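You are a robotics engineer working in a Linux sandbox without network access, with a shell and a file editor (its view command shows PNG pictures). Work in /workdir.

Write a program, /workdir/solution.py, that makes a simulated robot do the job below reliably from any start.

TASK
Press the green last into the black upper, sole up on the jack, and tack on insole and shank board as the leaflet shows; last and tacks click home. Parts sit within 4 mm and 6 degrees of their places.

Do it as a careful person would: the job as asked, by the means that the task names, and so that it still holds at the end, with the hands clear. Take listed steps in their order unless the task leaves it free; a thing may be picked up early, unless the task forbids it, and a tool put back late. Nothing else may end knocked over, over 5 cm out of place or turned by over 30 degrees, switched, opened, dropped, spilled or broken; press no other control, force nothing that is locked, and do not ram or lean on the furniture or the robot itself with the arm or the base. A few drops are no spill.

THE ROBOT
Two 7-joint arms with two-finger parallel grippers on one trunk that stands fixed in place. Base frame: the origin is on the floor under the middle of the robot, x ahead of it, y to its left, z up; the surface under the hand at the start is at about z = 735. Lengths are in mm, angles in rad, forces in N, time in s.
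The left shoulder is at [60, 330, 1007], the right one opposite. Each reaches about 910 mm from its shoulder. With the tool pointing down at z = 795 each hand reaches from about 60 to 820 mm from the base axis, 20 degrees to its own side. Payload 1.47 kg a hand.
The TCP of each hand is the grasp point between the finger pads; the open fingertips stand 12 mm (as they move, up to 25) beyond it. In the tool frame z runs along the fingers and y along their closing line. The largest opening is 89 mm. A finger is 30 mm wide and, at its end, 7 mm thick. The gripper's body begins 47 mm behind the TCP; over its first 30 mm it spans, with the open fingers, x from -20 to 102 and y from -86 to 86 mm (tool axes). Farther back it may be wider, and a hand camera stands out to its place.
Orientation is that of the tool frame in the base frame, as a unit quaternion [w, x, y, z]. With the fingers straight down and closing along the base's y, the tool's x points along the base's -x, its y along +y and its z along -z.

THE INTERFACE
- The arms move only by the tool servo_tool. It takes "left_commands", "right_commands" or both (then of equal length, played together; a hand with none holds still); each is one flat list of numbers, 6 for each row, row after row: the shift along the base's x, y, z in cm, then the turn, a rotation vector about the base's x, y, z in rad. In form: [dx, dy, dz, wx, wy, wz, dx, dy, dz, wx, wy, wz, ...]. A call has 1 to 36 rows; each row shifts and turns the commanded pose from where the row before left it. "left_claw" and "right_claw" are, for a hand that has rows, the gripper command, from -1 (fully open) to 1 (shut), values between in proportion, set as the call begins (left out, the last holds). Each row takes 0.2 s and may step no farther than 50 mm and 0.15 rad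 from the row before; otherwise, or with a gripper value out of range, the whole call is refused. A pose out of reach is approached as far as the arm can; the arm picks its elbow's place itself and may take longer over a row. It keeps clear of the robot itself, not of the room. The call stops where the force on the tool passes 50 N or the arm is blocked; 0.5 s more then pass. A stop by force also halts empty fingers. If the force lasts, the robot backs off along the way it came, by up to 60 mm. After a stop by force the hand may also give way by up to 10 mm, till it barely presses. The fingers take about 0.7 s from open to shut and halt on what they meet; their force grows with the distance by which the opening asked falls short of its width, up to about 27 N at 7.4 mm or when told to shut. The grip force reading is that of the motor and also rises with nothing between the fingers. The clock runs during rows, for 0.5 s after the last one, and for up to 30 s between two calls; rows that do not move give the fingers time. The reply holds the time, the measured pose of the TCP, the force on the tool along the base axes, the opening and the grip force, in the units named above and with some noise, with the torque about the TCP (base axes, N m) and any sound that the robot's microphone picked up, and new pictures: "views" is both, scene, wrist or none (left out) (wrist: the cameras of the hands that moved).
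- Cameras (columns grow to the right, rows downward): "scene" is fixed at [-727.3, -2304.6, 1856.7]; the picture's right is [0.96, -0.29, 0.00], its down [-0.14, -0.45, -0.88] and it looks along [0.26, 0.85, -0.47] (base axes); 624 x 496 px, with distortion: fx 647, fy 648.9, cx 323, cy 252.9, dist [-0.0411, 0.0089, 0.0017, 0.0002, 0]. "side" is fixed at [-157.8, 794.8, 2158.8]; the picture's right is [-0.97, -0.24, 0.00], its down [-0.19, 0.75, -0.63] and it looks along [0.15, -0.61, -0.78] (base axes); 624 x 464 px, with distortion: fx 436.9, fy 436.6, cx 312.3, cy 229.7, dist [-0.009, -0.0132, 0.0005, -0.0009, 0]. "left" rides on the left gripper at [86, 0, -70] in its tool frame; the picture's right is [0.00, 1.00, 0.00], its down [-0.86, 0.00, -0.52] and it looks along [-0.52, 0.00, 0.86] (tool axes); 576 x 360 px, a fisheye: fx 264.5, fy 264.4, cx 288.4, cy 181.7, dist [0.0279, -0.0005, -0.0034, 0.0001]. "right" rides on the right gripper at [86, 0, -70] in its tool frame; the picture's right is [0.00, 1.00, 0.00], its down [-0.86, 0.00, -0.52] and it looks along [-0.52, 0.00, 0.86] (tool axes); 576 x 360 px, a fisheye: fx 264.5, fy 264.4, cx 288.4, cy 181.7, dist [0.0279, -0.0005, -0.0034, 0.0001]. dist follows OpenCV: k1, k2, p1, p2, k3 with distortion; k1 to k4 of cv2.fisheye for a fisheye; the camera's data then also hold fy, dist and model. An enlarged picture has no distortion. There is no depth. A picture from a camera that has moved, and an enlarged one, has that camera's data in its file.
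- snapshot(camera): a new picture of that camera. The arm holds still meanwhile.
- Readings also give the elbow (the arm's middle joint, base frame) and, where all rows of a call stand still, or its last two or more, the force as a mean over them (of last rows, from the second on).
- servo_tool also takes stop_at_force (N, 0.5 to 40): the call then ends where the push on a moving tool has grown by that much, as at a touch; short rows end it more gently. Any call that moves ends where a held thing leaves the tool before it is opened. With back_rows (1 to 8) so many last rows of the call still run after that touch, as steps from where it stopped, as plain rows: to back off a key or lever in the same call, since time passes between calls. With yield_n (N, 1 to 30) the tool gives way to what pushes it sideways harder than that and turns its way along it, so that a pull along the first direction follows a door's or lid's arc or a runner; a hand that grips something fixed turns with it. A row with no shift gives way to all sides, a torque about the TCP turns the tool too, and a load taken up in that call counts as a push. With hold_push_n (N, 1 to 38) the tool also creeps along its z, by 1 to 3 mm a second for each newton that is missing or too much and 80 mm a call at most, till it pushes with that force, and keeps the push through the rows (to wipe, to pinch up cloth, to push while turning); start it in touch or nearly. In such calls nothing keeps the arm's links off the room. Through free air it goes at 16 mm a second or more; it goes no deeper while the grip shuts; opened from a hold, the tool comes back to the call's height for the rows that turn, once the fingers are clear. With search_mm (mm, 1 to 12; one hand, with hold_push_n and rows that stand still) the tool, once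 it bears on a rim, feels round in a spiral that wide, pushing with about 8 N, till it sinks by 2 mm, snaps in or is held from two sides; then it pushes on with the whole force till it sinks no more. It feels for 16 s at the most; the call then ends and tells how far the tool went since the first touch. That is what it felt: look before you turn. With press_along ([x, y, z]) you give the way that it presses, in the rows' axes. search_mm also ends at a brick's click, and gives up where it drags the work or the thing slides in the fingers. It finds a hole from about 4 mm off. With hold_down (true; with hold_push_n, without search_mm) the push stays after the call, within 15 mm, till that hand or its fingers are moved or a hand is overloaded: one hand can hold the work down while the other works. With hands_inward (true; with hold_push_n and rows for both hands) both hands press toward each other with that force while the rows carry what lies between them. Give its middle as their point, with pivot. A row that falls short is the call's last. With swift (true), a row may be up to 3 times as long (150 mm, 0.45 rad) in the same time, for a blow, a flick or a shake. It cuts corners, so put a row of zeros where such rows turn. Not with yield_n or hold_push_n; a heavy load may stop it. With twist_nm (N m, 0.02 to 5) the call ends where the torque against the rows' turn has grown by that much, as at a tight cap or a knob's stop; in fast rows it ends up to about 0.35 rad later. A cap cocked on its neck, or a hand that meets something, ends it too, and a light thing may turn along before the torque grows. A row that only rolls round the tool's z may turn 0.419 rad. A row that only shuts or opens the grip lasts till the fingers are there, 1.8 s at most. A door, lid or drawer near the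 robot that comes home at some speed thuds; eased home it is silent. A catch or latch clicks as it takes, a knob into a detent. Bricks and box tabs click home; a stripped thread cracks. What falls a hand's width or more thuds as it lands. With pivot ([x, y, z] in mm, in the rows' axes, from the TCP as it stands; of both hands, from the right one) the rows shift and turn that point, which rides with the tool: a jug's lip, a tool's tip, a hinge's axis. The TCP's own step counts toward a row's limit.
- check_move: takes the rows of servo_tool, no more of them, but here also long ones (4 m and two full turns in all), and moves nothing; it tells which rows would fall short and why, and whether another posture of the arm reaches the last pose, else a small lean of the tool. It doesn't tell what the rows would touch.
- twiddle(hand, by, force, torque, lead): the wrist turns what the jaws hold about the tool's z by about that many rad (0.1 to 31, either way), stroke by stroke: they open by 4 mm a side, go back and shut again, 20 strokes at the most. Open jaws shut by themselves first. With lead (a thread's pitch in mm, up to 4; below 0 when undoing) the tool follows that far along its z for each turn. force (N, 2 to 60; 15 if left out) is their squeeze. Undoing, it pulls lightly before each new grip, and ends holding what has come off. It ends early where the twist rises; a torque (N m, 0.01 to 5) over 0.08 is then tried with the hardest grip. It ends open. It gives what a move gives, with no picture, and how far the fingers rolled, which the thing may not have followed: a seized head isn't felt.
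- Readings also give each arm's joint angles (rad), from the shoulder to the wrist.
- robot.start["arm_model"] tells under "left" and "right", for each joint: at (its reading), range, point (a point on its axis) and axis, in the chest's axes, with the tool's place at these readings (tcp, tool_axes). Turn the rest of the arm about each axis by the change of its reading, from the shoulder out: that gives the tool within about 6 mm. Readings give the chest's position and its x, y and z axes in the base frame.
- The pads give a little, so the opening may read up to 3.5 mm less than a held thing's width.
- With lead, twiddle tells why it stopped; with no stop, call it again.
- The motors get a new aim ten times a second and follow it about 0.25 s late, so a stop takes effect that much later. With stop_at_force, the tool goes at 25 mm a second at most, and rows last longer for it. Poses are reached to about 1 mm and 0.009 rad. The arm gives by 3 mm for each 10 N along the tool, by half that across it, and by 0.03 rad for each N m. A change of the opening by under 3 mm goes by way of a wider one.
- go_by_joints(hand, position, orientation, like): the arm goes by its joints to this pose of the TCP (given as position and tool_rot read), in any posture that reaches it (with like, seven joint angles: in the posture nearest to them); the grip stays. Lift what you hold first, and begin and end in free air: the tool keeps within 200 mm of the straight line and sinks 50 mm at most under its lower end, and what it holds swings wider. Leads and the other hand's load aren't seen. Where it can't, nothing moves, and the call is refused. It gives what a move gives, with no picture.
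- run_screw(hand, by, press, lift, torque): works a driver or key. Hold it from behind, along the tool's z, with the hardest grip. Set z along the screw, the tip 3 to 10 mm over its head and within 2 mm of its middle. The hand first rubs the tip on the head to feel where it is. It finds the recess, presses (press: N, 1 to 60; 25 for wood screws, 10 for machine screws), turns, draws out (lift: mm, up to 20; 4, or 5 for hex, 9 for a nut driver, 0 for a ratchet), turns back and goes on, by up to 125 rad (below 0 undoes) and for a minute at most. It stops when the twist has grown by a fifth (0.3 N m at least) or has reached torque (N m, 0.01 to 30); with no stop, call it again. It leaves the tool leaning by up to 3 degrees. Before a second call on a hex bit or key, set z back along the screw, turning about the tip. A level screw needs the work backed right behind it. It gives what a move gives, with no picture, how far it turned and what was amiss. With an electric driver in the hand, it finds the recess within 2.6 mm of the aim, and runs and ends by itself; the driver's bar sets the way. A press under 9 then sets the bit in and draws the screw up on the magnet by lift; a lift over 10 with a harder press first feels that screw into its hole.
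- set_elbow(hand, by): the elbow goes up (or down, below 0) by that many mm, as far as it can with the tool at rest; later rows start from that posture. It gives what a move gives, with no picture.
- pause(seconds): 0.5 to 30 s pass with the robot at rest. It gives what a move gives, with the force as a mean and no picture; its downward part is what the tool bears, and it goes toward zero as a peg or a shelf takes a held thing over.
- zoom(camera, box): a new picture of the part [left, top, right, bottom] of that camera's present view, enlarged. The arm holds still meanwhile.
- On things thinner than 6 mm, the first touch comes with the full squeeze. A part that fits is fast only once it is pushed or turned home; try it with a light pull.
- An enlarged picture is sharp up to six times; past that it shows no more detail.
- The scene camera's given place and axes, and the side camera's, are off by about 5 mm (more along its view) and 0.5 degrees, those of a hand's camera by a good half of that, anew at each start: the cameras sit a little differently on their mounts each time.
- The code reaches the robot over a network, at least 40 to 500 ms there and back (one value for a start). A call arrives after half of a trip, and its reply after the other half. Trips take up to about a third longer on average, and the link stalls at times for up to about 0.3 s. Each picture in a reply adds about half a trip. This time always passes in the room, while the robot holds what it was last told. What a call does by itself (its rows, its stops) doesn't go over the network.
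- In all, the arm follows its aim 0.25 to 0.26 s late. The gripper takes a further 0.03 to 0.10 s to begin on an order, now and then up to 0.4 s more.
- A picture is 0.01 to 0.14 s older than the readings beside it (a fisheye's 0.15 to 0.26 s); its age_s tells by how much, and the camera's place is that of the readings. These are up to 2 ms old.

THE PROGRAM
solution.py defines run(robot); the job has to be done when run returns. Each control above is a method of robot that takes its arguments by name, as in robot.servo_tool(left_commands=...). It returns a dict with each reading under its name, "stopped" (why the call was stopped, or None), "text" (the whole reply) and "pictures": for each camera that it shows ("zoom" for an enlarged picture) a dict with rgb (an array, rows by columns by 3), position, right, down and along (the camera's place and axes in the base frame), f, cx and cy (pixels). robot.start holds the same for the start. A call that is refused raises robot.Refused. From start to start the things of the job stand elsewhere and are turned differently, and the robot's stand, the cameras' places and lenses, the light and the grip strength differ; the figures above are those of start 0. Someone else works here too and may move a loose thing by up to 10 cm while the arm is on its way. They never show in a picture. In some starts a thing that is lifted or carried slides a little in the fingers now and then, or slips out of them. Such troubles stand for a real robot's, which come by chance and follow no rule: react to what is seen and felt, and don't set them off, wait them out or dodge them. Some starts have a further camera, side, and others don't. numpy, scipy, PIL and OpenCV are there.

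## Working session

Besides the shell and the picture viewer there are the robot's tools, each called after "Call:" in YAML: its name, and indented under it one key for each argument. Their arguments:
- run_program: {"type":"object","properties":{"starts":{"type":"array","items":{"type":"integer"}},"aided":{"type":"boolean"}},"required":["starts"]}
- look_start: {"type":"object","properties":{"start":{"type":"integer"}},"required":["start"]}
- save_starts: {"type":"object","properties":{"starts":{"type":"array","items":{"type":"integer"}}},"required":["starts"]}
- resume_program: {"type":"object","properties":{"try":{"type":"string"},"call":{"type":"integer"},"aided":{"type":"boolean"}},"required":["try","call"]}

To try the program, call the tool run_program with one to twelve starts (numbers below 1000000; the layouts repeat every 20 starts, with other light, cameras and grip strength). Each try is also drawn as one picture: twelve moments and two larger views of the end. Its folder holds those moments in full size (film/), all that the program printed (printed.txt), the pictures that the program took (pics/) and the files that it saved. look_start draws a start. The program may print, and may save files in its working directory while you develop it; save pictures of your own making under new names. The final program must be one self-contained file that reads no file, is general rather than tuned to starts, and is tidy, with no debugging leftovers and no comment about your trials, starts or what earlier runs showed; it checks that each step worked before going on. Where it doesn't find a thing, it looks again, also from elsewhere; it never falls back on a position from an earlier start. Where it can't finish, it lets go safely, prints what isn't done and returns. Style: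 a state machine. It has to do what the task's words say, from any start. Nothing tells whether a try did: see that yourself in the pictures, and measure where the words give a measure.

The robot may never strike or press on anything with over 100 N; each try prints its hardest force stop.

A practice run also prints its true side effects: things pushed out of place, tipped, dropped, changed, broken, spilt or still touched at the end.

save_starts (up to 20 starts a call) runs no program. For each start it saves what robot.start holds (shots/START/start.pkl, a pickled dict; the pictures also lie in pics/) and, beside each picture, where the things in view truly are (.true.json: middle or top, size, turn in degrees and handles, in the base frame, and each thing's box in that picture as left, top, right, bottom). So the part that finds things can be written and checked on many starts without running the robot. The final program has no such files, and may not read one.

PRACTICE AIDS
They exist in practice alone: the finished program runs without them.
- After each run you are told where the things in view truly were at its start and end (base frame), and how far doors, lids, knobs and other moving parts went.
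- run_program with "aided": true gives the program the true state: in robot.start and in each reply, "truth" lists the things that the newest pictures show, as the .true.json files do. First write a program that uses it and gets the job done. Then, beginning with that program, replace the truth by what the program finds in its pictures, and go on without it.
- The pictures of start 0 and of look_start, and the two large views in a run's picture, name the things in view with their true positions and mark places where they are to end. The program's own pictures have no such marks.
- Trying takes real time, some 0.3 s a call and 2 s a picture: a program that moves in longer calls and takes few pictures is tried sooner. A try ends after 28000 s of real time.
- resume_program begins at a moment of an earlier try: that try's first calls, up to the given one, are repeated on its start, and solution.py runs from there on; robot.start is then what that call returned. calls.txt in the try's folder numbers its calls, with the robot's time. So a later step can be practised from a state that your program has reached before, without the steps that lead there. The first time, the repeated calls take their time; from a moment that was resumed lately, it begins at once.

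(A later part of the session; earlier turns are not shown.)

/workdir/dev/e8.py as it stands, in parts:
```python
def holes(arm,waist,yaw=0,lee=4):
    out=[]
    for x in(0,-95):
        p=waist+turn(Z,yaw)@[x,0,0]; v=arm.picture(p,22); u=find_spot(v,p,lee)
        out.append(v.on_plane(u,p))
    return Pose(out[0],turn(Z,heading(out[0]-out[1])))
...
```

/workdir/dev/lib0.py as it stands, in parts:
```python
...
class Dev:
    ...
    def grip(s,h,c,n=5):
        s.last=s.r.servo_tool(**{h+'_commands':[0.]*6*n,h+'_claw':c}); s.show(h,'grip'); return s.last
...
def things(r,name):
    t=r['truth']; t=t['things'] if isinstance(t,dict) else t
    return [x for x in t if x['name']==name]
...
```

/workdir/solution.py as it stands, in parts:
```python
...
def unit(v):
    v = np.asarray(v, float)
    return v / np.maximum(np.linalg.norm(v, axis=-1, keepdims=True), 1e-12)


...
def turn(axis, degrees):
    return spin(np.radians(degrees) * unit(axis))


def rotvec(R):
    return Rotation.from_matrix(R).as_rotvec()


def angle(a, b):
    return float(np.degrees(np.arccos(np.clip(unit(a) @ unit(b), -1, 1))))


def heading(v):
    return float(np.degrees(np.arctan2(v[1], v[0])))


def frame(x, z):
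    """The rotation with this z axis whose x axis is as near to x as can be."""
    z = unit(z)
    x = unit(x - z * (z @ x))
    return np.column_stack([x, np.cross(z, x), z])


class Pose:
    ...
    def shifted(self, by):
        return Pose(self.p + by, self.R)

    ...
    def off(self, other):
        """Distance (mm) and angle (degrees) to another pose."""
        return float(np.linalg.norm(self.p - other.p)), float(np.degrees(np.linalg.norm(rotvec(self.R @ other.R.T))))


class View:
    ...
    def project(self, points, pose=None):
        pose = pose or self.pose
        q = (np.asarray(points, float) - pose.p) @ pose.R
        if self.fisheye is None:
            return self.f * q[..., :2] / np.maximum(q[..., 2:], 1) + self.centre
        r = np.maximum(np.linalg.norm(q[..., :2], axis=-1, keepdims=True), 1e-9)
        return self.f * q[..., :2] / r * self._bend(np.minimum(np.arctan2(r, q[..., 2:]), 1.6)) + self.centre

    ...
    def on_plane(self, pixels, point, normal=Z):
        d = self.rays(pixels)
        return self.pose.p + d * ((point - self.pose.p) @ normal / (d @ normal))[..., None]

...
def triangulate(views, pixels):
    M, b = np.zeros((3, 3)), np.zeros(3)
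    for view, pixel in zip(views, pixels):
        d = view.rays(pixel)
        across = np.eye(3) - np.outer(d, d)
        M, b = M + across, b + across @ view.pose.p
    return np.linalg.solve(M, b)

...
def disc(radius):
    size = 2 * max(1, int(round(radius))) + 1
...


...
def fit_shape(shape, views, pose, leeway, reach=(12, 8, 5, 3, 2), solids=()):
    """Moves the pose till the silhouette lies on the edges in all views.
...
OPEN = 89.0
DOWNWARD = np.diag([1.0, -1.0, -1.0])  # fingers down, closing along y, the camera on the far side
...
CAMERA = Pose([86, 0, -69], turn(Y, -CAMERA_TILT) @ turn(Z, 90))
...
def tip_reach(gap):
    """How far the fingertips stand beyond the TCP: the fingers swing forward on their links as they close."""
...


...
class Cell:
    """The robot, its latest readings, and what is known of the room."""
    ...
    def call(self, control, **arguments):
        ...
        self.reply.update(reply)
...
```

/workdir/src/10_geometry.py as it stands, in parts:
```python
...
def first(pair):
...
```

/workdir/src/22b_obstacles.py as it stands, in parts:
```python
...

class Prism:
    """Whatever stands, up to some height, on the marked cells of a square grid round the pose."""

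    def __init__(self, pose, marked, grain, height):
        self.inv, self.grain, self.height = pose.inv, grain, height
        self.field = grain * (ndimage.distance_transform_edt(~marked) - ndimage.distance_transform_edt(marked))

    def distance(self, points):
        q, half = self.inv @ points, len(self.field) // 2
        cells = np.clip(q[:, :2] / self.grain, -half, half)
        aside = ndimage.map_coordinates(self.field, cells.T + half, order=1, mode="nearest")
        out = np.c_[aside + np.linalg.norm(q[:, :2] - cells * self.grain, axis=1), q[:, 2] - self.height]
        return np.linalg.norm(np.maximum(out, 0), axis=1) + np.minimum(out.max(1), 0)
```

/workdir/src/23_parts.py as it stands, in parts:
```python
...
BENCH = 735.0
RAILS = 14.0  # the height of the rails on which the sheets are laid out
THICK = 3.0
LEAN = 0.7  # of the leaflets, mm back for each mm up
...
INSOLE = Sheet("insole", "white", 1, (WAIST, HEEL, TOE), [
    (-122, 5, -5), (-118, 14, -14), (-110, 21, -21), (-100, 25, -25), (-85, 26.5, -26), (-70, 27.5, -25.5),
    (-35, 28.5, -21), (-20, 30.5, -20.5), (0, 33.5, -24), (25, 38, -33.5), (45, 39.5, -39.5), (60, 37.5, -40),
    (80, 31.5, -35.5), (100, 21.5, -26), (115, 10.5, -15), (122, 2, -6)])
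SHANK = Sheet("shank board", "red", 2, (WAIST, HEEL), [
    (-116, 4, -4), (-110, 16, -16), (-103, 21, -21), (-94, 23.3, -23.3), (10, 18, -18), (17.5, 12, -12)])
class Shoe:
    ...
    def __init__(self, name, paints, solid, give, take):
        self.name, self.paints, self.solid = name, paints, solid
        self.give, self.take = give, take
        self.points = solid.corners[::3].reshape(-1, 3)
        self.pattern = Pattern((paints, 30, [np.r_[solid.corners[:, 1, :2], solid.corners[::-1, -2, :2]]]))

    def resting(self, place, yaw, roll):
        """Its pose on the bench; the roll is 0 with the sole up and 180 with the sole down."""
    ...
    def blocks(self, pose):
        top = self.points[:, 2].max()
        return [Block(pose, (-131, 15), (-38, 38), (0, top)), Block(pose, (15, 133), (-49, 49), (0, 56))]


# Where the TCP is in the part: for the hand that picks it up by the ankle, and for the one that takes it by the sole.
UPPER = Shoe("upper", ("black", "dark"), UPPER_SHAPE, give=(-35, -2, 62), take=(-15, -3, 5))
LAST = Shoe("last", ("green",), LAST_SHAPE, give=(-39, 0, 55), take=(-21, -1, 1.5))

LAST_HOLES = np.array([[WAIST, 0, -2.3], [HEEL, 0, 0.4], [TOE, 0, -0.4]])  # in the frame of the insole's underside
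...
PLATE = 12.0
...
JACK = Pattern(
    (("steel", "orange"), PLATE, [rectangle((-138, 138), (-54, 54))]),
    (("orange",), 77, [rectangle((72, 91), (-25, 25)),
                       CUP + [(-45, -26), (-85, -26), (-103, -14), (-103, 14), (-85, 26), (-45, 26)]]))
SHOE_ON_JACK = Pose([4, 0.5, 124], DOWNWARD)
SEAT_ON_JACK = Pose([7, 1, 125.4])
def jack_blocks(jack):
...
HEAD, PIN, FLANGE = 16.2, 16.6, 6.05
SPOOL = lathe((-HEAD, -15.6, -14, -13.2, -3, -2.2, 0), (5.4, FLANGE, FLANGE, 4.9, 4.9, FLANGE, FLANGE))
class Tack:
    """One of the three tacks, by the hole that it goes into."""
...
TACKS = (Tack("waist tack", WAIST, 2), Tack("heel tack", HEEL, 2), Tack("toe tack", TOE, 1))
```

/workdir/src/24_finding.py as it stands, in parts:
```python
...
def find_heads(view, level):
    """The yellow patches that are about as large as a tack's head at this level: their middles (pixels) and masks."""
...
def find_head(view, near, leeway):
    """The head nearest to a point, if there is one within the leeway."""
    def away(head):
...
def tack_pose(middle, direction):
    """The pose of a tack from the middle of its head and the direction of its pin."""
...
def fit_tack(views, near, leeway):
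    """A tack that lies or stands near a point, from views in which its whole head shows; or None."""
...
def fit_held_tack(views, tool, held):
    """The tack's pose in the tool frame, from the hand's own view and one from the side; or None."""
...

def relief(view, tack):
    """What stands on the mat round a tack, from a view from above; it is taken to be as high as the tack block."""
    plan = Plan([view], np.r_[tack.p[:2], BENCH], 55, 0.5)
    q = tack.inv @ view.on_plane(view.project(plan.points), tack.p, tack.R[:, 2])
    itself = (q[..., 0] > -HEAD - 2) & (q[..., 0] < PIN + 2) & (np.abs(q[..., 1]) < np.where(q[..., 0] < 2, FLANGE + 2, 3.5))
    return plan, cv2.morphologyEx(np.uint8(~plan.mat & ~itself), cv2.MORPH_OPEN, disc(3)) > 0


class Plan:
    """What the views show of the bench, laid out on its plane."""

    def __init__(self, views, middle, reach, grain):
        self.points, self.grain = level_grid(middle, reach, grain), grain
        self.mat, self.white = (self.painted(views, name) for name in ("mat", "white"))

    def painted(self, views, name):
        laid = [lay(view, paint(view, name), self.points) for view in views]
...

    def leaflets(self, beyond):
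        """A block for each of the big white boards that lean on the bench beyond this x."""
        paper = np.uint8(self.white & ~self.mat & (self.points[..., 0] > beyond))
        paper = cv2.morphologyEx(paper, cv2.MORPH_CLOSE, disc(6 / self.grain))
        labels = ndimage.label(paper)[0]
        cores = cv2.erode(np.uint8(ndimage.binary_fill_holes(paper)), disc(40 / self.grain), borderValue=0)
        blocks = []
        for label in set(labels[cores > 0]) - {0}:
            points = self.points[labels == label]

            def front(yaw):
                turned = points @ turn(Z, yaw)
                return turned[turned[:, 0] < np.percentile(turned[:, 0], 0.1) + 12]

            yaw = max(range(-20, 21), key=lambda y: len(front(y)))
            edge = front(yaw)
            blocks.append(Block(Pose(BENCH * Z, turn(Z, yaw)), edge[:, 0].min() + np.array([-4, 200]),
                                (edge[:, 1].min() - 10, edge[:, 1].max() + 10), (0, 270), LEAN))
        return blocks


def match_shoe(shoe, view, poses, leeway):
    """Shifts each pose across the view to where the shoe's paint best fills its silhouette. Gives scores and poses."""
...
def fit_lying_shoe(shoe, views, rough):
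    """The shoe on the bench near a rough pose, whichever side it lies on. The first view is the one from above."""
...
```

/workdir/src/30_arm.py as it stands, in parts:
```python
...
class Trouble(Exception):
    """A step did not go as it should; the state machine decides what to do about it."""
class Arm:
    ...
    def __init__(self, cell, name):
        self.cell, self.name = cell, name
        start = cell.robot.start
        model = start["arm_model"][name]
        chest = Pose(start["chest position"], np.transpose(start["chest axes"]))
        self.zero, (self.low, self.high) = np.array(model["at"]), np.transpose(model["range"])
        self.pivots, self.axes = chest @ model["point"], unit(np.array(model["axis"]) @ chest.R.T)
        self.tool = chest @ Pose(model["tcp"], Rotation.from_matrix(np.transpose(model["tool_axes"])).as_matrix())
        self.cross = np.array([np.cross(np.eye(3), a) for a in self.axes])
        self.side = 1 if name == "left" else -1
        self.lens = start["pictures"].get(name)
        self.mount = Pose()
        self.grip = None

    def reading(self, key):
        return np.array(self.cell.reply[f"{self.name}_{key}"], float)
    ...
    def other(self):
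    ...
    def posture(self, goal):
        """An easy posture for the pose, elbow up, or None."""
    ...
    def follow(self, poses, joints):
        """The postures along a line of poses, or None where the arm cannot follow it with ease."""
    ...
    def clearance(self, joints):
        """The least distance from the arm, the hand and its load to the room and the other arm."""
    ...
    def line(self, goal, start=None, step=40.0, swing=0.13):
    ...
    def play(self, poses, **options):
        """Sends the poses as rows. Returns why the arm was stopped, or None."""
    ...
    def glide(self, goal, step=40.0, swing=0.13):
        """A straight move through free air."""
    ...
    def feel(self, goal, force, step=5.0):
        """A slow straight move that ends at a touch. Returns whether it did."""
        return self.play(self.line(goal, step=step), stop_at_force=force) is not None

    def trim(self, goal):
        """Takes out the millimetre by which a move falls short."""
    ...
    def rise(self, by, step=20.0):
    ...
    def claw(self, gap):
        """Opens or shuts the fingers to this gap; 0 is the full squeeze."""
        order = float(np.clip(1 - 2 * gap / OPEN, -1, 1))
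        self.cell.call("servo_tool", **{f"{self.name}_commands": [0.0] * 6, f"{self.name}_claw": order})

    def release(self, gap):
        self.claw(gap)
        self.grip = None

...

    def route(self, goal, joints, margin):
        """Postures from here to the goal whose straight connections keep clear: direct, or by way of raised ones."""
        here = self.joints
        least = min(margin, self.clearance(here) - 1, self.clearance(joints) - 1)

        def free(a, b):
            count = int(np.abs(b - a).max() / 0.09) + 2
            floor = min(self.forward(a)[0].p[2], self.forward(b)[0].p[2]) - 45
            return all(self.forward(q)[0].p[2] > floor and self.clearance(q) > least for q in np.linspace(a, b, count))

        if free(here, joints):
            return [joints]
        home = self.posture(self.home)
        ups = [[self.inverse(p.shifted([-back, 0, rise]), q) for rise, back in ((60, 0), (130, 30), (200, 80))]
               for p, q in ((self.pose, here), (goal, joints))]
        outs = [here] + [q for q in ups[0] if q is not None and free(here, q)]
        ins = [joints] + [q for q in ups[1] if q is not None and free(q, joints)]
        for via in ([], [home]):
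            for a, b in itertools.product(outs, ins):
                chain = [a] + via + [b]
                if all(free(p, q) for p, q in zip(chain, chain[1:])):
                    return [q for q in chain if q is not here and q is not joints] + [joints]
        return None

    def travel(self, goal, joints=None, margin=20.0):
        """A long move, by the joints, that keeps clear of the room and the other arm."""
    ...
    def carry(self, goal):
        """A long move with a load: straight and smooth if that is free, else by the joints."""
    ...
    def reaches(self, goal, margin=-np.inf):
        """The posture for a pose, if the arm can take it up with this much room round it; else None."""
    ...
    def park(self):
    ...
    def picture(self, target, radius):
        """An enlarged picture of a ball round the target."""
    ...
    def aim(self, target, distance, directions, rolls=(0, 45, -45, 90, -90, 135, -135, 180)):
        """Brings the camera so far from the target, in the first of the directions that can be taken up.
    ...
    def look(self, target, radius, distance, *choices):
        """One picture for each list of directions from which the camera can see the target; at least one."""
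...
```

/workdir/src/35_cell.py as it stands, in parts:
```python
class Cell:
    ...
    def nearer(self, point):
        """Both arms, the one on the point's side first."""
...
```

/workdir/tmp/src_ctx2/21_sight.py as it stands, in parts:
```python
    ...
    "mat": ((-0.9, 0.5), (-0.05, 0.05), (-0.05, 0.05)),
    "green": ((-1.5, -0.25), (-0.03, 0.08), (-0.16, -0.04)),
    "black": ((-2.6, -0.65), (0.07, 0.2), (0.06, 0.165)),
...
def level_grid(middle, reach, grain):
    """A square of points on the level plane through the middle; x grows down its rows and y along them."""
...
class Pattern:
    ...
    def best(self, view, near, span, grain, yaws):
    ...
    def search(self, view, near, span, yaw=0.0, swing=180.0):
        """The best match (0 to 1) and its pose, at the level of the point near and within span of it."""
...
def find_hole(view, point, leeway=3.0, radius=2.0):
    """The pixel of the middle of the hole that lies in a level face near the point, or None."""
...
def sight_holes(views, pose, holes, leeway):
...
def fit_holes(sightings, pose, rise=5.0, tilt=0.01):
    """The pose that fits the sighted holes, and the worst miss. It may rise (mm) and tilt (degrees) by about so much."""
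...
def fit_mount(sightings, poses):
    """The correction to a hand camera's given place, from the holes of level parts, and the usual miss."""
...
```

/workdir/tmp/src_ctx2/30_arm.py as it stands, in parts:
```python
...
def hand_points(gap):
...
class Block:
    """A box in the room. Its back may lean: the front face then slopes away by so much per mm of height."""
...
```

```bash
cd /workdir && cat > src/38_grips.py <<'E'


# ---------------------------------------------------------------- ways to get at a tack

Grip = collections.namedtuple("Grip", "part held source")  # the part's pose in the tool frame, and where it was taken
Way = collections.namedtuple("Way", "cost tool opening ready")  # from a ready grip the tack can be driven
SWEEP_GAP = 5.0


def tack_ways(tack, floor):
    """Upright grips across the head of a tack that stands in its block or lies on a floor of this height."""
    pin = tack.R[:, 0]
    if pin[2] < -0.9:
        place = tack.p + (2.5 + tip_reach(12)) * Z
        return [Way(abs(yaw) / 90, Pose(place, turn(Z, yaw) @ DOWNWARD), 26, True) for yaw in (0, 45, -45, 90, -90)]

    def way(cost, yaw, back, opening, ready=False):
        along = turn(Z, heading(-pin))
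        place = np.r_[(tack @ SPOOL.middle)[:2], floor + 0.5 + tip_reach(12)] + back * along[:, 0]
        return Way(cost, Pose(place, turn(Z, yaw) @ along @ DOWNWARD), opening, ready)

    ways = [way(0, 0, 9.4, opening, True) for opening in (25, 20) if abs(pin[2]) < 0.17]
    for end, (back, cost), twist, opening in itertools.product(
            (0, 180), ((0, 0), (8, 0.2), (-8, 0.2), (14, 0.8), (-14, 0.8)), (0, 12, -12), (24, 19)):
        ways.append(way(cost + abs(twist) / 12, end + twist, back, opening + abs(twist) / 4))
    return ways


def tack_sweeps(tack, floor, distance):
    """Strokes (from, to) of the fingertips that would push a tack out into the open, best first."""
    head, tip = np.r_[(tack @ SPOOL.middle)[:2], floor + 5], tack @ (PIN * X)
    steps, strokes = np.arange(-72.0, 130, 4), []
    for yaw, aside in itertools.product(range(0, 360, 3), (0, 2, -2, 4, -4, 6, -6)):
        along, across = turn(Z, yaw).T[:2]
        start = min(-10, (tip - head) @ along) - 21
        lane = head + steps[:, None, None] * along + (aside + np.array([-1, 0, 1]) * (SWEEP_GAP / 2 + 7))[:, None] * across
        room = distance(lane.reshape(-1, 3)).reshape(-1, 3)
        tight = np.minimum.accumulate(np.where(steps > start - 19, np.minimum(room.min(1), 5), 5))
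        worth = np.minimum(room[:, 1], 30) + 2 * tight - steps / 12 - 4 * (tack.R[:, 0] @ along) - abs(aside) / 3
        worth[(tight < 2) | (steps < 16)] = -np.inf
        if worth.max() > -np.inf:
            ends = [head + aside * across + at * along for at in (start, steps[worth.argmax()] - 15)]
            strokes.append((worth.max(), ends))
    return [ends for _, ends in sorted(strokes, key=first, reverse=True)]


def pin_down(held, azimuth):
    """The turn of the tool that points a held tack's pin down, with the hand's camera toward this azimuth."""
    R = frame(-Z, X) @ held.R.T
    return turn(Z, azimuth - heading(R @ (CAMERA.p - held.p))) @ R
E
cat > src/40_job.py <<'E'


# ---------------------------------------------------------------- the job

State = enum.Enum("State", """SURVEY CALIBRATE NEXT PICK_SHOE TURN_SHOE SEAT_SHOE CHECK_UPPER PRESS_LAST PICK_SHEET LAY_SHEET
                              CHECK_SHEET FIND_TACK PICK_TACK SWEEP_TACK MOVE_TACK DRIVE_TACK PRESS_TACK INSPECT RECOVER
                              GIVE_UP DONE""")

STRAYS = Tack("clearing of the jack", 0, 0)  # tacks that lie where the shoe would cover them are first laid aside
ABOVE = [(0, 0), (12, 180), (25, 180)]
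PATIENCE = 10  # troubles with one part before giving up


class Job:
    """Each state is a method that returns the next state, or raises Trouble, which leads to RECOVER."""

    def __init__(self, robot):
        self.cell = Cell(robot)
        self.left, self.right = self.cell.arms
        self.blocks = self.cell.blocks
        self.todo = [STRAYS, UPPER, LAST, INSOLE, SHANK, *TACKS]
        self.troubles = collections.Counter()
        self.uncalibrated = [self.right, self.left]
        self.views, self.rounds, self.heads, self.seen = [], 0, [], {}
        self.jack = self.plan = self.seat = self.tack = None

    def run(self):
        state = State.SURVEY
        while state is not State.DONE:
            try:
                state = getattr(self, state.name.lower())()
            except (Trouble, ValueError, cv2.error) as trouble:
                print(f"{state.name}: {trouble}")
                state = State.DONE if state is State.GIVE_UP else State.RECOVER

    @property
    def part(self):
        return self.todo[0] if self.todo else None

    @property
    def holder(self):
        return next((arm for arm in self.cell.arms if arm.grip), None)

    def finished(self):
        print(f"done: {self.todo.pop(0).name}")
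        return State.NEXT

    def next(self):
        if self.jack is None:
            return State.SURVEY
        if self.uncalibrated:
            return State.CALIBRATE
        if self.part is None:
            return State.INSPECT
        return {Shoe: State.PICK_SHOE, Sheet: State.PICK_SHEET, Tack: State.FIND_TACK}[type(self.part)]

    # -- looking round

    def look_round(self):
        """Wide views of the bench, from other places each time, and the spots in them that may be tacks."""
        shift = np.array([(0, 0, 0), (-70, 50, 0), (50, -60, 0)][self.rounds % 3])
        self.rounds, views = self.rounds + 1, []
        for arm in self.cell.arms:
            arm.park()
        for arm, places in ((self.left, ((450, 400, 0), (680, 280, 25), (480, 170, 0))),
                            (self.right, ((450, -280, 0), (680, -120, 25), (480, -30, 0)))):
            for x, y, tilt in places:
                target = shift + [x, y, BENCH]
                if arm.aim(target, 400, [(tilt, 180), (tilt + 15, 180)]):
                    views.append(arm.picture(target, 400))
            arm.park()
        self.views, self.plan = views, Plan(views, np.array([560, 0, BENCH]), 620, 4.0)
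        spots = [(np.linalg.norm(pixel - view.centre), view.on_plane(pixel, (BENCH + 10) * Z))
                 for view in views for pixel, _ in find_heads(view, BENCH)]
        self.heads = []
        for _, spot in sorted(spots, key=first):
            if all(np.linalg.norm(spot - other) > 15 for other in self.heads):
                self.heads.append(spot)

    def leads(self, pattern, level, least):
        """The poses at which the wide views show something like the pattern, best first."""
        if not self.views:
            self.look_round()
        found = [pattern.search(view, view.on_plane(view.centre, level * Z), 320) for view in self.views]
        poses = []
        for score, pose in sorted(found, key=first, reverse=True):
            if score > least and all(pose.off(other)[0] > 40 for other in poses):
                poses.append(pose)
        return poses

    def places(self, part):
        """Where to look for a shoe or a sheet: first where it was last seen, then by the wide views."""
        if part in self.seen:
            yield self.seen.pop(part)
        if isinstance(part, Sheet):
            yield from self.leads(part.pattern, BENCH + RAILS + THICK, 0.55)
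        else:
            yield from (pose for pose in self.leads(part.pattern, BENCH, 0.4) if pose.off(self.jack)[0] > 45)

    def survey(self):
        """Finds the jack and what stands in the arms' way. Till then the bench is taken to be full of things."""
        self.blocks["bench"] = [Block(Pose(), (150, 1100), (-1000, 1000), (0, BENCH + 90))]
        self.blocks["leaflets"] = [Block(Pose(BENCH * Z), (540, 1100), (-1000, 1000), (0, 270), LEAN)]
        for rough in self.leads(JACK, BENCH, 0.45):
            self.blocks["leaflets"] = self.plan.leaflets(rough.p[0] + 130) or self.blocks["leaflets"]
            view = self.left.look(rough.p, 170, 300, ABOVE)[0]
            score, jack = JACK.search(view, rough.p, 25, heading(rough.R[:, 0]), 12)
            if score > 0.55:
                break
        else:
            raise Trouble("the jack is not in sight")
        self.jack, self.blocks["jack"] = jack, jack_blocks(jack)
        for shoe in (UPPER, LAST):
            for rough in itertools.islice(self.places(shoe), 1):
                self.seen[shoe] = rough
                self.blocks[shoe] = shoe.blocks(shoe.resting(rough.p, heading(rough.R[:, 0]), 180))
        self.blocks["bench"] = [Block(Pose(), (150, 1100), (-1000, 1000), (0, BENCH + 25))]
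        self.left.park()
        return State.NEXT

    def calibrate(self):
        """Learns how a camera sits on its hand, from the holes of the two sheets seen from many sides."""
        arm, sheets = self.uncalibrated[0], {}
        for sheet in (INSOLE, SHANK):
            for rough in itertools.islice(self.places(sheet), 1):
                self.seen[sheet], sheets[sheet] = rough, []
        if INSOLE not in sheets:
            raise Trouble("the insole is not in sight")
        target = self.seen[INSOLE] @ [-10, -35, 0]
        for tilt, azimuth, distance, roll in ((0, 0, 300, 0), (35, 90, 240, 0), (30, 135, 240, 70), (35, 180, 240, -60),
                                              (30, -90, 240, 0), (0, 0, 200, 0), (25, 0, 240, 0)):
            directions = [(tilt, azimuth * arm.side), (tilt - 12, azimuth * arm.side)]
            if arm.aim(target, distance, directions, rolls=arm.side * np.array([roll, roll / 2, 30, -30])):
                view = arm.picture(target, 125)
                for sheet, sightings in sheets.items():
                    rough = self.seen[sheet]
                    score, pose = sheet.pattern.best(view, rough.p, 20, 1.5, [heading(rough.R[:, 0])])
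                    sightings += sight_holes([view], pose, sheet.holes, 5) if score > 0.55 else []
        arm.park()
        sheets = {sheet: sightings for sheet, sightings in sheets.items() if len(sightings) >= 3 * len(sheet.holes)}
        if INSOLE not in sheets:
            raise Trouble("the insole's holes were seen too seldom")
        mount, miss = fit_mount(list(sheets.values()), [self.seen[sheet] for sheet in sheets])
        if miss > 0.5:
            raise Trouble(f"the views of the {arm.name} camera do not agree")
        self.uncalibrated.pop(0).mount = mount
        return State.NEXT

    # -- upper and last

    def find_shoe(self, shoe):
        for rough in self.places(shoe):
            arm = self.cell.nearer(rough.p)[0]
            arm.other.park()
            views = arm.look(np.r_[rough.p[:2], BENCH + 35], 170, 310, ABOVE,
                             [(40, 90 * arm.side), (28, 90 * arm.side)], [(40, 180), (28, 180), (30, 135 * arm.side)])
            agree, pose = fit_lying_shoe(shoe, views, rough)
            if agree > 0.7:
                self.blocks[shoe] = shoe.blocks(pose)
                return pose
        raise Trouble(f"the {shoe.name} is not where it was seen")

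    def measure_shoe(self, arm, *directions):
        """Fits the shoe in a hand to views from the other one, of which the first shows its profile."""
        shoe, held = arm.grip.part, arm.grip.held
        views = arm.other.look(arm.pose @ held @ shoe.solid.middle, 165, 300, *directions)
        swung = [arm.pose @ Pose(R=turn(Y, swing)) @ held for swing in range(-36, 37, 6)]
        guesses = arm.pose @ held, max(match_shoe(shoe, views[0], swung, 25), key=first)[1]
        agree, pose = max((fit_shape(shoe.solid, views, guess, [8, 8, 8, 5, 5, 5]) for guess in guesses), key=first)
        if agree < 0.55 or len(views) < 2:
            raise Trouble(f"the {shoe.name} cannot be made out in the {arm.name} hand")
        arm.grip = arm.grip._replace(held=arm.pose.inv @ pose)

    def pick_shoe(self):
        """A shoe that stands on its sole is taken by the left hand, to be turned over."""
        shoe = self.part
        pose = self.find_shoe(shoe)
        if pose.R[2, 2] > 0.9:
            arm, tools = self.left, [pose @ Pose(shoe.give, turn(Z, end) @ DOWNWARD) for end in (0, 180)]
        else:
            raise Trouble(f"the {shoe.name} lies on its side")
        arm.other.park()
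        tool = next((t for t in tools if arm.reaches(t.shifted(70 * Z), 8) is not None), None)
        if tool is None:
            raise Trouble(f"the {shoe.name} is out of reach")
        arm.claw(OPEN)
        arm.travel(tool.shifted(70 * Z))
        agree, now = fit_shape(shoe.solid, [arm.picture(pose.p, 170)], pose, [4, 4, 0.3, 0.3, 0.3, 3], reach=(8, 4, 3))
        if agree < 0.45 or now.off(pose)[0] > 6:
            raise Trouble(f"the {shoe.name} has been moved")
        if arm.feel(tool, 6, step=8):
            raise Trouble(f"the fingers met something on their way to the {shoe.name}")
        arm.take(shoe, pose, 0)
        del self.blocks[shoe]
        arm.rise(120)
        return State.TURN_SHOE

    def turn_shoe(self):
        """The left hand holds the shoe out on its side, and the right one takes it by the sole."""
        shoe, giver, taker = self.part, self.left, self.right
        source = giver.grip.source
        offers = [Pose([x, y, z], turn(X, -90)) for z in (960, 990) for y in (source.p[1] - 70, 90, 30)
                  for x in (np.clip(source.p[0], 420, 520), 470)]
        for offer in offers:
            if (giver.reaches(offer @ giver.grip.held.inv, 20) is not None
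                    and all(taker.posture(offer @ Pose(shoe.take - back * Z)) is not None for back in (0, 90))):
                break
        else:
            raise Trouble(f"there is no room to turn the {shoe.name} over")
        giver.carry(offer @ giver.grip.held.inv)
        taker.claw(OPEN)
        self.measure_shoe(giver, [(25, -90), (38, -90)], [(75, -90), (62, -90), (70, -120)])
        if (giver.pose @ giver.grip.held).off(offer)[1] > 5:
            giver.glide(offer @ giver.grip.held.inv, step=15, swing=0.06)
        pose = giver.pose @ giver.grip.held
        tool = pose @ Pose(shoe.take)
        taker.travel(tool @ Pose(-80 * Z))
        if taker.feel(tool, 6, step=8):
            raise Trouble(f"the right hand met the {shoe.name} too soon")
        taker.take(shoe, pose, 0, source)
        giver.release(OPEN)
        giver.glide(giver.pose @ Pose(-110 * Z), step=25)
        giver.park()
        return State.SEAT_SHOE

    def seat_shoe(self):
        """Lowers the upper onto the jack, or the last into the upper till the fingers meet its rim."""
        shoe, arm, goal = self.part, self.right, self.jack @ SHOE_ON_JACK
        arm.carry(goal.shifted(120 * Z) @ arm.grip.held.inv)
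        self.measure_shoe(arm, [(80, 90), (68, 90)], [(50, 90), (50, 120)])
        tool = goal @ arm.grip.held.inv
        arm.glide(tool.shifted(110 * Z), step=15, swing=0.06)
        arm.trim(tool.shifted(110 * Z))
        arm.feel(tool.shifted(-4 * Z), 4, step=6)
        if arm.pose.p[2] - tool.p[2] > (8 if shoe is UPPER else 32):
            raise Trouble(f"the {shoe.name} met something {arm.pose.p[2] - tool.p[2]:.0f} mm over its seat")
        arm.release(OPEN)
        self.blocks["shoe"] = UPPER.blocks(goal)
        arm.rise(70)
        return State.CHECK_UPPER if shoe is UPPER else State.PRESS_LAST

    def check_upper(self):
        goal = self.jack @ SHOE_ON_JACK
        self.right.park()
        views = self.left.look(goal @ [0, 0, 30], 165, 300, [(55, 90), (45, 120)], ABOVE)
        agree, pose = fit_shape(UPPER.solid, views, goal, [5, 5, 3, 3, 3, 3])
        far, turned = pose.off(goal)
        if agree < 0.55 or far > 6 or turned > 6:
            raise Trouble("the upper does not sit on the jack")
        return self.finished()

    def measure_holes(self, holes, pose):
        """The pose of the last or of a sheet on it, by its holes: seen from above and from the left."""
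        target = pose @ [-10, 0, 0]
        views = self.right.look(target, 105, 220, ABOVE) + self.left.look(target, 105, 260, [(50, 90), (50, 120), (60, 90)])
        sightings = sight_holes(views, pose, holes, 9)
        if len(sightings) > len(holes):
            pose, miss = fit_holes(sightings, pose, rise=4, tilt=1.5)
            if miss < 1.2:
                return pose
        raise Trouble(f"the holes of the {self.part.name} do not show where they should")

    def press_last(self):
        arm, seat = self.right, self.jack @ SEAT_ON_JACK
        tool = seat @ Pose([-45, 0, tip_reach(0)], DOWNWARD)
        arm.claw(0)
        arm.carry(tool.shifted(45 * Z))
        clicked = arm.press(tool.shifted(-10 * Z))
        arm.rise(60)
        arm.claw(OPEN)
        self.seat = self.measure_holes(LAST_HOLES, seat)
        if not clicked and self.seat.p[2] > seat.p[2] + 2:
            raise Trouble("the last has not gone home")
        return self.finished()

    # -- insole and shank board

    def find_sheet(self, sheet):
        for rough in self.places(sheet):
            views = self.right.look(rough @ sheet.points.mean(0), 145, 260, ABOVE, [(30, -90), (30, 180), (30, -135)])
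            score, pose = sheet.pattern.search(views[0], rough.p, 30, heading(rough.R[:, 0]), 12)
            sightings = sight_holes(views, pose, sheet.holes, 10) if score > 0.6 else []
            if len(sightings) > len(sheet.holes):
                pose, miss = fit_holes(sightings, pose, rise=15, tilt=2)
                if miss < 1.2:
                    return pose
        raise Trouble(f"the {sheet.name} is not where it was seen")

    def pick_sheet(self):
        """Takes the sheet by its edges with a light squeeze, the fingertips a little below it."""
        sheet, arm = self.part, self.right
        pose = self.find_sheet(sheet)
        tool = pose @ Pose([sheet.GRIP, sheet.centre, tip_reach(sheet.width) - THICK - 2.5], DOWNWARD)
        arm.claw(sheet.width + 16)
        arm.travel(tool.shifted(60 * Z))
        arm.glide(tool.shifted(14 * Z), step=15)
        if find_hole(arm.picture(pose.p, 22), pose.p, 3) is None:
            raise Trouble(f"the {sheet.name} has been moved")
        if not arm.feel(tool, 2, step=3):
            arm.trim(tool)
        elif arm.pose.p[2] > tool.p[2] + 4:
            raise Trouble(f"the fingers met something on their way to the {sheet.name}")
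        arm.take(sheet, pose, sheet.width - 5)
        arm.rise(30, step=10)
        arm.rise(max(40, self.seat.p[2] + 60 - arm.pose.p[2] + tip_reach(arm.gap)), step=30)
        return State.LAY_SHEET

    def lay_sheet(self):
        """Brings the sheet's holes over those of the last, sets it down and lets go."""
        sheet, arm, goal = self.part, self.right, self.seat @ self.part.on_seat
        held = arm.grip.held
        arm.carry(goal.shifted(45 * Z) @ held.inv)
        self.left.aim(goal @ [-10, 0, 0], 260, [(55, 90), (55, 120), (65, 90)])
        arm.glide(goal.shifted(16 * Z) @ held.inv, step=15)
        for leeway in (12, 3, 3, 3):
            pose = arm.pose @ held
            sightings = sight_holes([self.left.picture(pose @ [-10, 0, 0], 105)], pose, sheet.holes, leeway)
            for hole in sheet.holes[:2]:
                sightings += sight_holes([arm.picture(pose @ hole, 16 + leeway)], pose, [hole], leeway)
            if len(sightings) < 3:
                raise Trouble(f"the {sheet.name} cannot be made out in the hand")
            pose, miss = fit_holes(sightings, pose, rise=2, tilt=2)
            if miss > 1.5:
                raise Trouble(f"the holes of the {sheet.name} do not fit together")
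            held = arm.pose.inv @ pose
            if leeway < 12 and np.linalg.norm((pose @ sheet.holes - goal @ sheet.holes)[:, :2], axis=1).max() < 0.7:
                break
            arm.trim(goal.shifted(6 * Z) @ held.inv)
        if arm.feel(arm.pose.shifted(-9 * Z), 2, step=1.5):
            arm.rise(0.6)
        arm.release(arm.gap + 12)
        arm.rise(60)
        arm.claw(OPEN)
        return State.CHECK_SHEET

    def check_sheet(self):
        sheet, goal = self.part, self.seat @ self.part.on_seat
        pose = self.measure_holes(sheet.holes, goal)
        miss = np.linalg.norm((pose @ sheet.holes - goal @ sheet.holes)[:, :2], axis=1).max()
        if miss > 2.5:
            self.seen[sheet] = pose
            raise Trouble(f"the {sheet.name} lies {miss:.1f} mm off")
        return self.finished()

    # -- tacks

    def loose_heads(self):
        """The spots that may be loose tacks: not printed on a leaflet and, while clearing the jack, close to it."""
        spots = [p for p in self.heads if not any(block.shades(p) for block in self.blocks["leaflets"])]
        if self.part is STRAYS:
            return [p for p in spots if self.blocks["jack"][0].distance(p[None])[0] < 40]
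        return spots

    def find_tack(self):
        """Looks closely at one spot: from above, which also shows what stands round the tack, and from its side."""
        if self.part is STRAYS and self.views and not self.loose_heads():
            return self.finished()
        if not (self.views and self.loose_heads()):
            self.look_round()
            if not self.loose_heads() and self.part is not STRAYS:
                raise Trouble("no loose tack is in sight")
            return State.FIND_TACK
        spot = self.loose_heads()[0]
        self.heads = [p for p in self.heads if p is not spot]
        self.blocks.pop("relief", None)
        for arm in self.cell.nearer(spot):
            arm.other.park()
            arm.claw(OPEN)
            if arm.aim(spot, 230, ABOVE):
                break
        else:
            return State.FIND_TACK
        wide = arm.picture(spot, 135)
        head = find_head(wide, spot, 70)
        if head is None:
            return State.FIND_TACK
        spot = wide.on_plane(head[0], spot)
        if angle(wide.pose.p - spot, Z) > 8 and arm.aim(spot, 230, ABOVE):
            wide = arm.picture(spot, 135)
        above, plan = arm.picture(spot, 42), Plan([wide], np.r_[spot[:2], BENCH], 130, 0.6)
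        for azimuth in sorted(range(-180, 180, 45), key=lambda a: plan.screen(a) + abs(a - 120 * arm.side) / 1000)[:5]:
            if arm.aim(spot, 230, [(30, azimuth)]):
                tack = fit_tack([above, arm.picture(spot, 48)], spot, 22)
                if tack is not None:
                    break
        else:
            return State.FIND_TACK
        floor = (tack @ SPOOL.middle)[2] - FLANGE
        if floor < BENCH + 5:
            floor, self.blocks["relief"] = BENCH, [plan.relief(wide, tack)]
        elif self.blocks["jack"][0].distance(tack.p[None])[0] < 10:
            floor = BENCH + PLATE
        self.tack = tack, floor
        return State.PICK_TACK

    def room_for(self, tool, opening):
        """How far the hand stays from everything but the floor under its fingertips."""
        return self.cell.distance(tool.shifted(4.5 * Z) @ hand_points(int(opening)), without=["bench"]).min()

    def hover(self, tools):
        """An arm that can be at these poses and above them, with its posture over the first; or None."""
        for arm in self.cell.nearer(tools[0].p):
            joints = arm.posture(tools[0].shifted(70 * Z))
            if joints is not None and arm.follow(tools, joints):
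                return arm, joints
        return None

    def pick_tack(self):
        """Takes the tack so that it can be driven or, failing that, so that it can be laid somewhere better."""
        tack, floor = self.tack
        ways = [(self.room_for(way.tool, way.opening), way) for way in tack_ways(tack, floor)]
        ways = [(min(room, 4) - way.cost + 10 * (way.ready and self.part is not STRAYS), way) for room, way in ways if room > 2]
        for _, way in sorted(ways, key=first, reverse=True):
            found = self.hover([way.tool])
            if found:
                break
        else:
            return State.SWEEP_TACK
        arm, joints = found
        self.blocks.pop("relief", None)
        middle = tack @ SPOOL.middle
        self.heads.insert(0, middle)
        arm.other.park()
        arm.claw(way.opening)
        arm.travel(way.tool.shifted(70 * Z), joints)
        arm.glide(way.tool.shifted(26 * Z), step=15)
        arm.trim(way.tool.shifted(26 * Z))
        if find_head(arm.picture(middle, 25), middle, 4) is None:
            raise Trouble("the tack has been moved")
        if tack.R[2, 0] < -0.9:
            arm.feel(way.tool, 2, step=3)
        elif arm.feel(way.tool.shifted(-2.5 * Z), 2, step=3):
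            arm.rise(0.5)
        if arm.pose.p[2] > way.tool.p[2] + 4.5:
            raise Trouble("the fingers met something on their way to the tack")
        arm.take(self.part, tack, 0)
        arm.grip.held.p[1] = 0
        arm.rise(30, step=10)
        arm.rise(90)
        self.heads = [p for p in self.heads if np.linalg.norm((p - middle)[:2]) > 14]
        return State.DRIVE_TACK if way.ready and self.part is not STRAYS else State.MOVE_TACK

    def sweep_tack(self):
        """Pushes a tack that the fingers cannot get round out into the open."""
        tack, floor = self.tack
        strokes = tack_sweeps(tack, floor, lambda points: self.cell.distance(points, without=["bench"]))
        for (start, end), back in itertools.product(strokes[:40], (0, 180)):
            R = turn(Z, (heading(end - start) + 90) % 180 - 90 + back) @ DOWNWARD
            tools = [Pose(np.r_[p[:2], floor + 1.5 + tip_reach(SWEEP_GAP)], R) for p in np.linspace(start, end, 5)]
            found = min(self.room_for(tool, SWEEP_GAP) for tool in tools) > 1.5 and self.hover(tools)
            if found:
                break
        else:
            raise Trouble("the fingers cannot get at the tack")
        arm, joints = found
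        self.blocks.pop("relief", None)
        self.heads.insert(0, tack @ SPOOL.middle)
        arm.other.park()
        arm.claw(SWEEP_GAP)
        arm.travel(tools[0].shifted(70 * Z), joints)
        arm.glide(tools[0].shifted(26 * Z), step=15)
        arm.trim(tools[0].shifted(26 * Z))
        if arm.feel(tools[0], 2, step=3) and arm.pose.p[2] > tools[0].p[2] + 3:
            raise Trouble("the fingers met something on their way down beside the tack")
        arm.feel(tools[-1], 4, step=4)
        self.heads[0] = np.r_[(arm.pose.p + 25 * unit(end - start))[:2], floor + FLANGE]
        arm.glide(arm.pose.shifted(4 * Z - 3 * unit(end - start)))
        arm.rise(90)
        self.troubles[self.part] += 0.5
        return State.FIND_TACK if self.troubles[self.part] < PATIENCE else State.GIVE_UP

    def move_tack(self):
        """Lays the tack on a bare part of the bench, turned so that it can be taken ready for driving."""
        arm = self.holder
        held, source = arm.grip.held, arm.grip.source
        room = ndimage.distance_transform_edt(self.plan.mat) * self.plan.grain
        spots = self.plan.points[::3, ::3][room[::3, ::3] > 30] + FLANGE * Z
        worth = np.minimum(room[::3, ::3][room[::3, ::3] > 30], 55) - np.linalg.norm(spots - source.p, axis=1) / 25
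        free = (self.cell.distance(spots, without=["bench"]) > 55) & (cdist(spots, self.heads + [source.p]).min(1) > 50)
        for spot, yaw in itertools.product(spots[free][np.argsort(-worth[free])][:120:3], (180, 135, 225, 90, 270)):
            tack = tack_pose(spot, turn(Z, yaw) @ X)
            R = turn(Z, yaw - heading(source.R[:, 0])) @ (source @ held.inv).R
            tool = Pose(np.r_[(tack.p - R @ held.p)[:2], BENCH + tip_reach(arm.gap)], R)
            again = tack_ways(tack, BENCH)[0].tool
            if (min(self.room_for(tool, 26), self.room_for(again, 26)) > 20 and self.hover([again])
                    and all(arm.posture(tool.shifted(up * Z)) is not None for up in (0, 70))):
                break
        else:
            raise Trouble("there is no bare place for the tack")
        arm.travel(tool.shifted(70 * Z))
        arm.glide(tool.shifted(28 * Z), step=15)
        arm.set_down(tool.shifted(-3 * Z), 26)
        self.heads.insert(0, spot)
        self.troubles[self.part] += 0.5
        return State.FIND_TACK if self.troubles[self.part] < PATIENCE else State.GIVE_UP

    def drive_tack(self):
        """Brings the pin over its hole, as both cameras see them, and pushes the tack home."""
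        arm, hole = self.holder, self.seat @ self.part.hole
        held = arm.grip.held
        upright = held.R[2, 0] > 0.7

        def over(R, height):
            return Pose(hole + height * Z - R @ (held @ (PIN * X)), R)

        arm.other.park()
        for azimuth in arm.side * (np.array([0, 20, -20, 40, -40]) + (20 if upright else 90)):
            R = pin_down(held, azimuth)
            joints = arm.reaches(over(R, 50), 12)
            if joints is not None and arm.follow([over(R, -PIN)], joints):
                break
        else:
            raise Trouble("the hand cannot get over the hole")
        arm.travel(over(R, 50), joints)
        sides = [sorted((azimuth + by, azimuth - by), key=lambda a: np.cos(np.radians(a))) for by in (115, 135, 90, 60)]
        arm.glide(over(R, 18), step=15)
        if not arm.other.aim(hole + 10 * Z, 210, [(tilt, a) for tilt in (60, 50) for pair in sides for a in pair]):
            raise Trouble("the other camera cannot get a view of the hole")
        arm.feel(over(R, 7), 2, step=3)
        for _ in range(5):
            views = [arm.picture(hole + 12 * Z, 24), arm.other.picture(hole + 12 * Z, 26)]
            held = fit_held_tack(views, arm.pose, held)
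            pixels = [find_hole(view, hole, 4.5) for view in views]
            if held is None or any(pixel is None for pixel in pixels):
                raise Trouble("the pin or its hole cannot be made out")
            hole = triangulate(views, pixels)
            askew = angle(arm.pose.R @ held.R[:, 0], -Z)
            if askew < 6 and np.linalg.norm((arm.pose @ held @ (PIN * X) - hole)[:2]) < 0.7:
                break
            R = R if askew < 6 else pin_down(held, azimuth)
            arm.trim(over(R, 6))
        home = arm.pose.shifted((over(R, -PIN).p[2] - arm.pose.p[2]) * Z)
        clicks = self.cell.clicks
        arm.feel(home.shifted(-2 * Z), 5, step=2.5)
        if arm.pose.p[2] > home.p[2] + 8:
            raise Trouble(f"the pin stopped {arm.pose.p[2] - home.p[2]:.0f} mm short")
        clicked = self.cell.clicks > clicks or arm.press(home.shifted(-6 * Z))
        arm.release(28)
        arm.glide(arm.pose @ Pose(-45 * Z), step=15)
        arm.rise(50)
        self.seat = self.seat.shifted((hole - self.seat @ self.part.hole) * [1, 1, 0])
        self.blocks[self.part] = [Block(Pose(hole), (-7, 7), (-7, 7), (0, 18))]
        return self.finished() if clicked else State.PRESS_TACK

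    def press_tack(self):
        """Presses on the head of a tack that stands in its hole."""
        hole = self.seat @ self.part.hole
        tool = Pose(hole + (HEAD + tip_reach(0)) * Z, DOWNWARD)
        arm = self.hover([tool])[0]
        arm.other.park()
        arm.claw(0)
        arm.travel(tool.shifted(50 * Z))
        clicked = arm.press(tool.shifted(-8 * Z))
        proud = arm.pose.p[2] - tool.p[2]
        arm.rise(60)
        if not clicked and abs(proud) > 2:
            raise Trouble(f"the tack stands {proud:.0f} mm proud")
        return self.finished()

    # -- the end

    def inspect(self):
        """Sees that each tack's head sits on its sheet, and takes the hands away."""
        self.left.park()
        self.right.claw(OPEN)
        views = self.right.look(self.seat @ [-10, 0, 10], 115, 240, ABOVE, [(45, -90), (40, -135)])
        self.right.park()
        for tack in TACKS:
            middle = self.seat @ tack.hole + HEAD / 2 * Z
            heads = [find_head(view, middle, 14) for view in views]
            if len(views) < 2 or any(head is None for head in heads):
                print(f"not seen in its place: {tack.name}")
            else:
                print(f"{tack.name}: {np.round(triangulate(views, [pixel for pixel, _ in heads]) - middle, 1)} mm from its place")
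        return State.DONE

    def recover(self):
        """Draws the hands back. A hand that still holds its part tries again; otherwise the part is looked for anew."""
        self.troubles[self.part] += 1
        self.blocks.pop("relief", None)
        if self.troubles[self.part] > PATIENCE:
            return State.GIVE_UP
        for arm in self.cell.arms:
            if not arm.grip or not arm.holds():
                arm.withdraw()
        arm = self.holder
        if arm is None:
            self.views, self.seen = [], {}
            return State.NEXT
        arm.rise(40)
        arm.other.park()
        if isinstance(self.part, Shoe):
            return State.TURN_SHOE if arm is self.left else State.SEAT_SHOE
        return State.LAY_SHEET if isinstance(self.part, Sheet) else State.MOVE_TACK

    def give_up(self):
        """Puts down what is held where it was taken, and says what is left."""
        print("not done:", ", ".join(part.name for part in self.todo) or "the last look")
        for arm in self.cell.arms:
            if arm.grip:
                R = frame(arm.pose.R[:, 0], -Z) if arm.pose.R[2, 2] < -0.5 else DOWNWARD
                tool = Pose(np.r_[arm.grip.source.p[:2], BENCH + 20], R)
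                arm.travel(tool.shifted(170 * Z))
                arm.set_down(tool, OPEN)
            arm.park()
        return State.DONE


def run(robot):
    Job(robot).run()
E
python - <<'E'
a=open('/workdir/src/30_arm.py').read()
old=a[a.index("    def release"):a.index("    def route")]
a=a.replace(old,'''    def holds(self):
        return self.gap > self.asked + 2.5

    def take(self, part, pose, gap, source=None):
        """Shuts the fingers on a part that has this pose."""
        self.claw(gap)
        if not self.holds():
            raise Trouble(f"the {self.name} hand did not get hold of the {part.name}")
        self.grip = Grip(part, self.pose.inv @ pose, source or pose)

    def release(self, gap):
        self.grip = None
        self.claw(gap)

    def set_down(self, lowest, gap):
        if self.feel(lowest, 2, step=4):
            self.rise(0.5)
        self.release(gap)
        self.rise(90)

    def withdraw(self):
        """Lets go and backs out along the fingers, if they may be close to something."""
        self.release(max(self.gap, self.asked) + 12)
        if self.clearance(self.joints) < 30:
            self.glide(self.pose @ Pose(-80 * Z), step=20)

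    def press(self, goal):
        """Pushes toward the goal, harder each time, till something clicks home. Returns whether it did."""
        clicks = self.cell.clicks
        for force in (5, 10, 16, 24):
            if not self.feel(goal, force, step=3 if force > 5 else 5) or self.cell.clicks > clicks:
                break
        return self.cell.clicks > clicks

''')
a=a.replace('''        order = float(np.clip(1 - 2 * gap / OPEN, -1, 1))
        self.cell.call("servo_tool", **{f"{self.name}_commands": [0.0] * 6, f"{self.name}_claw": order})
''','''        gap = min(float(gap), OPEN)
        if gap != self.asked:
            self.asked = gap
            self.cell.call("servo_tool", **{f"{self.name}_commands": [0.0] * 6, f"{self.name}_claw": 1 - 2 * gap / OPEN})
''').replace("        self.grip = None\n\n    def reading","        self.grip, self.asked = None, OPEN\n\n    def reading")
a=a.replace('''        return self.play(self.line(goal, step=step), stop_at_force=force) is not None
''','''        stopped = self.play(self.line(goal, step=step), stop_at_force=force)
        if self.grip and not self.holds():
            raise Trouble(f"the {self.grip.part.name} has left the {self.name} hand")
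        return stopped is not None
''')
open('/workdir/src/30_arm.py','w').write(a)
s=open('/workdir/src/22b_obstacles.py').read()
s=s.replace('''

class Prism:''','''
    def shades(self, point):
        """Whether a point is under the block or behind it."""
        q = self.inv @ point
        return q[0] > self.low[0] and self.low[1] - 0.5 * (q[0] - self.low[0]) < q[1] < self.high[1] + 0.5 * (q[0] - self.low[0])


class Prism:''')
open('/workdir/src/22b_obstacles.py','w').write(s)
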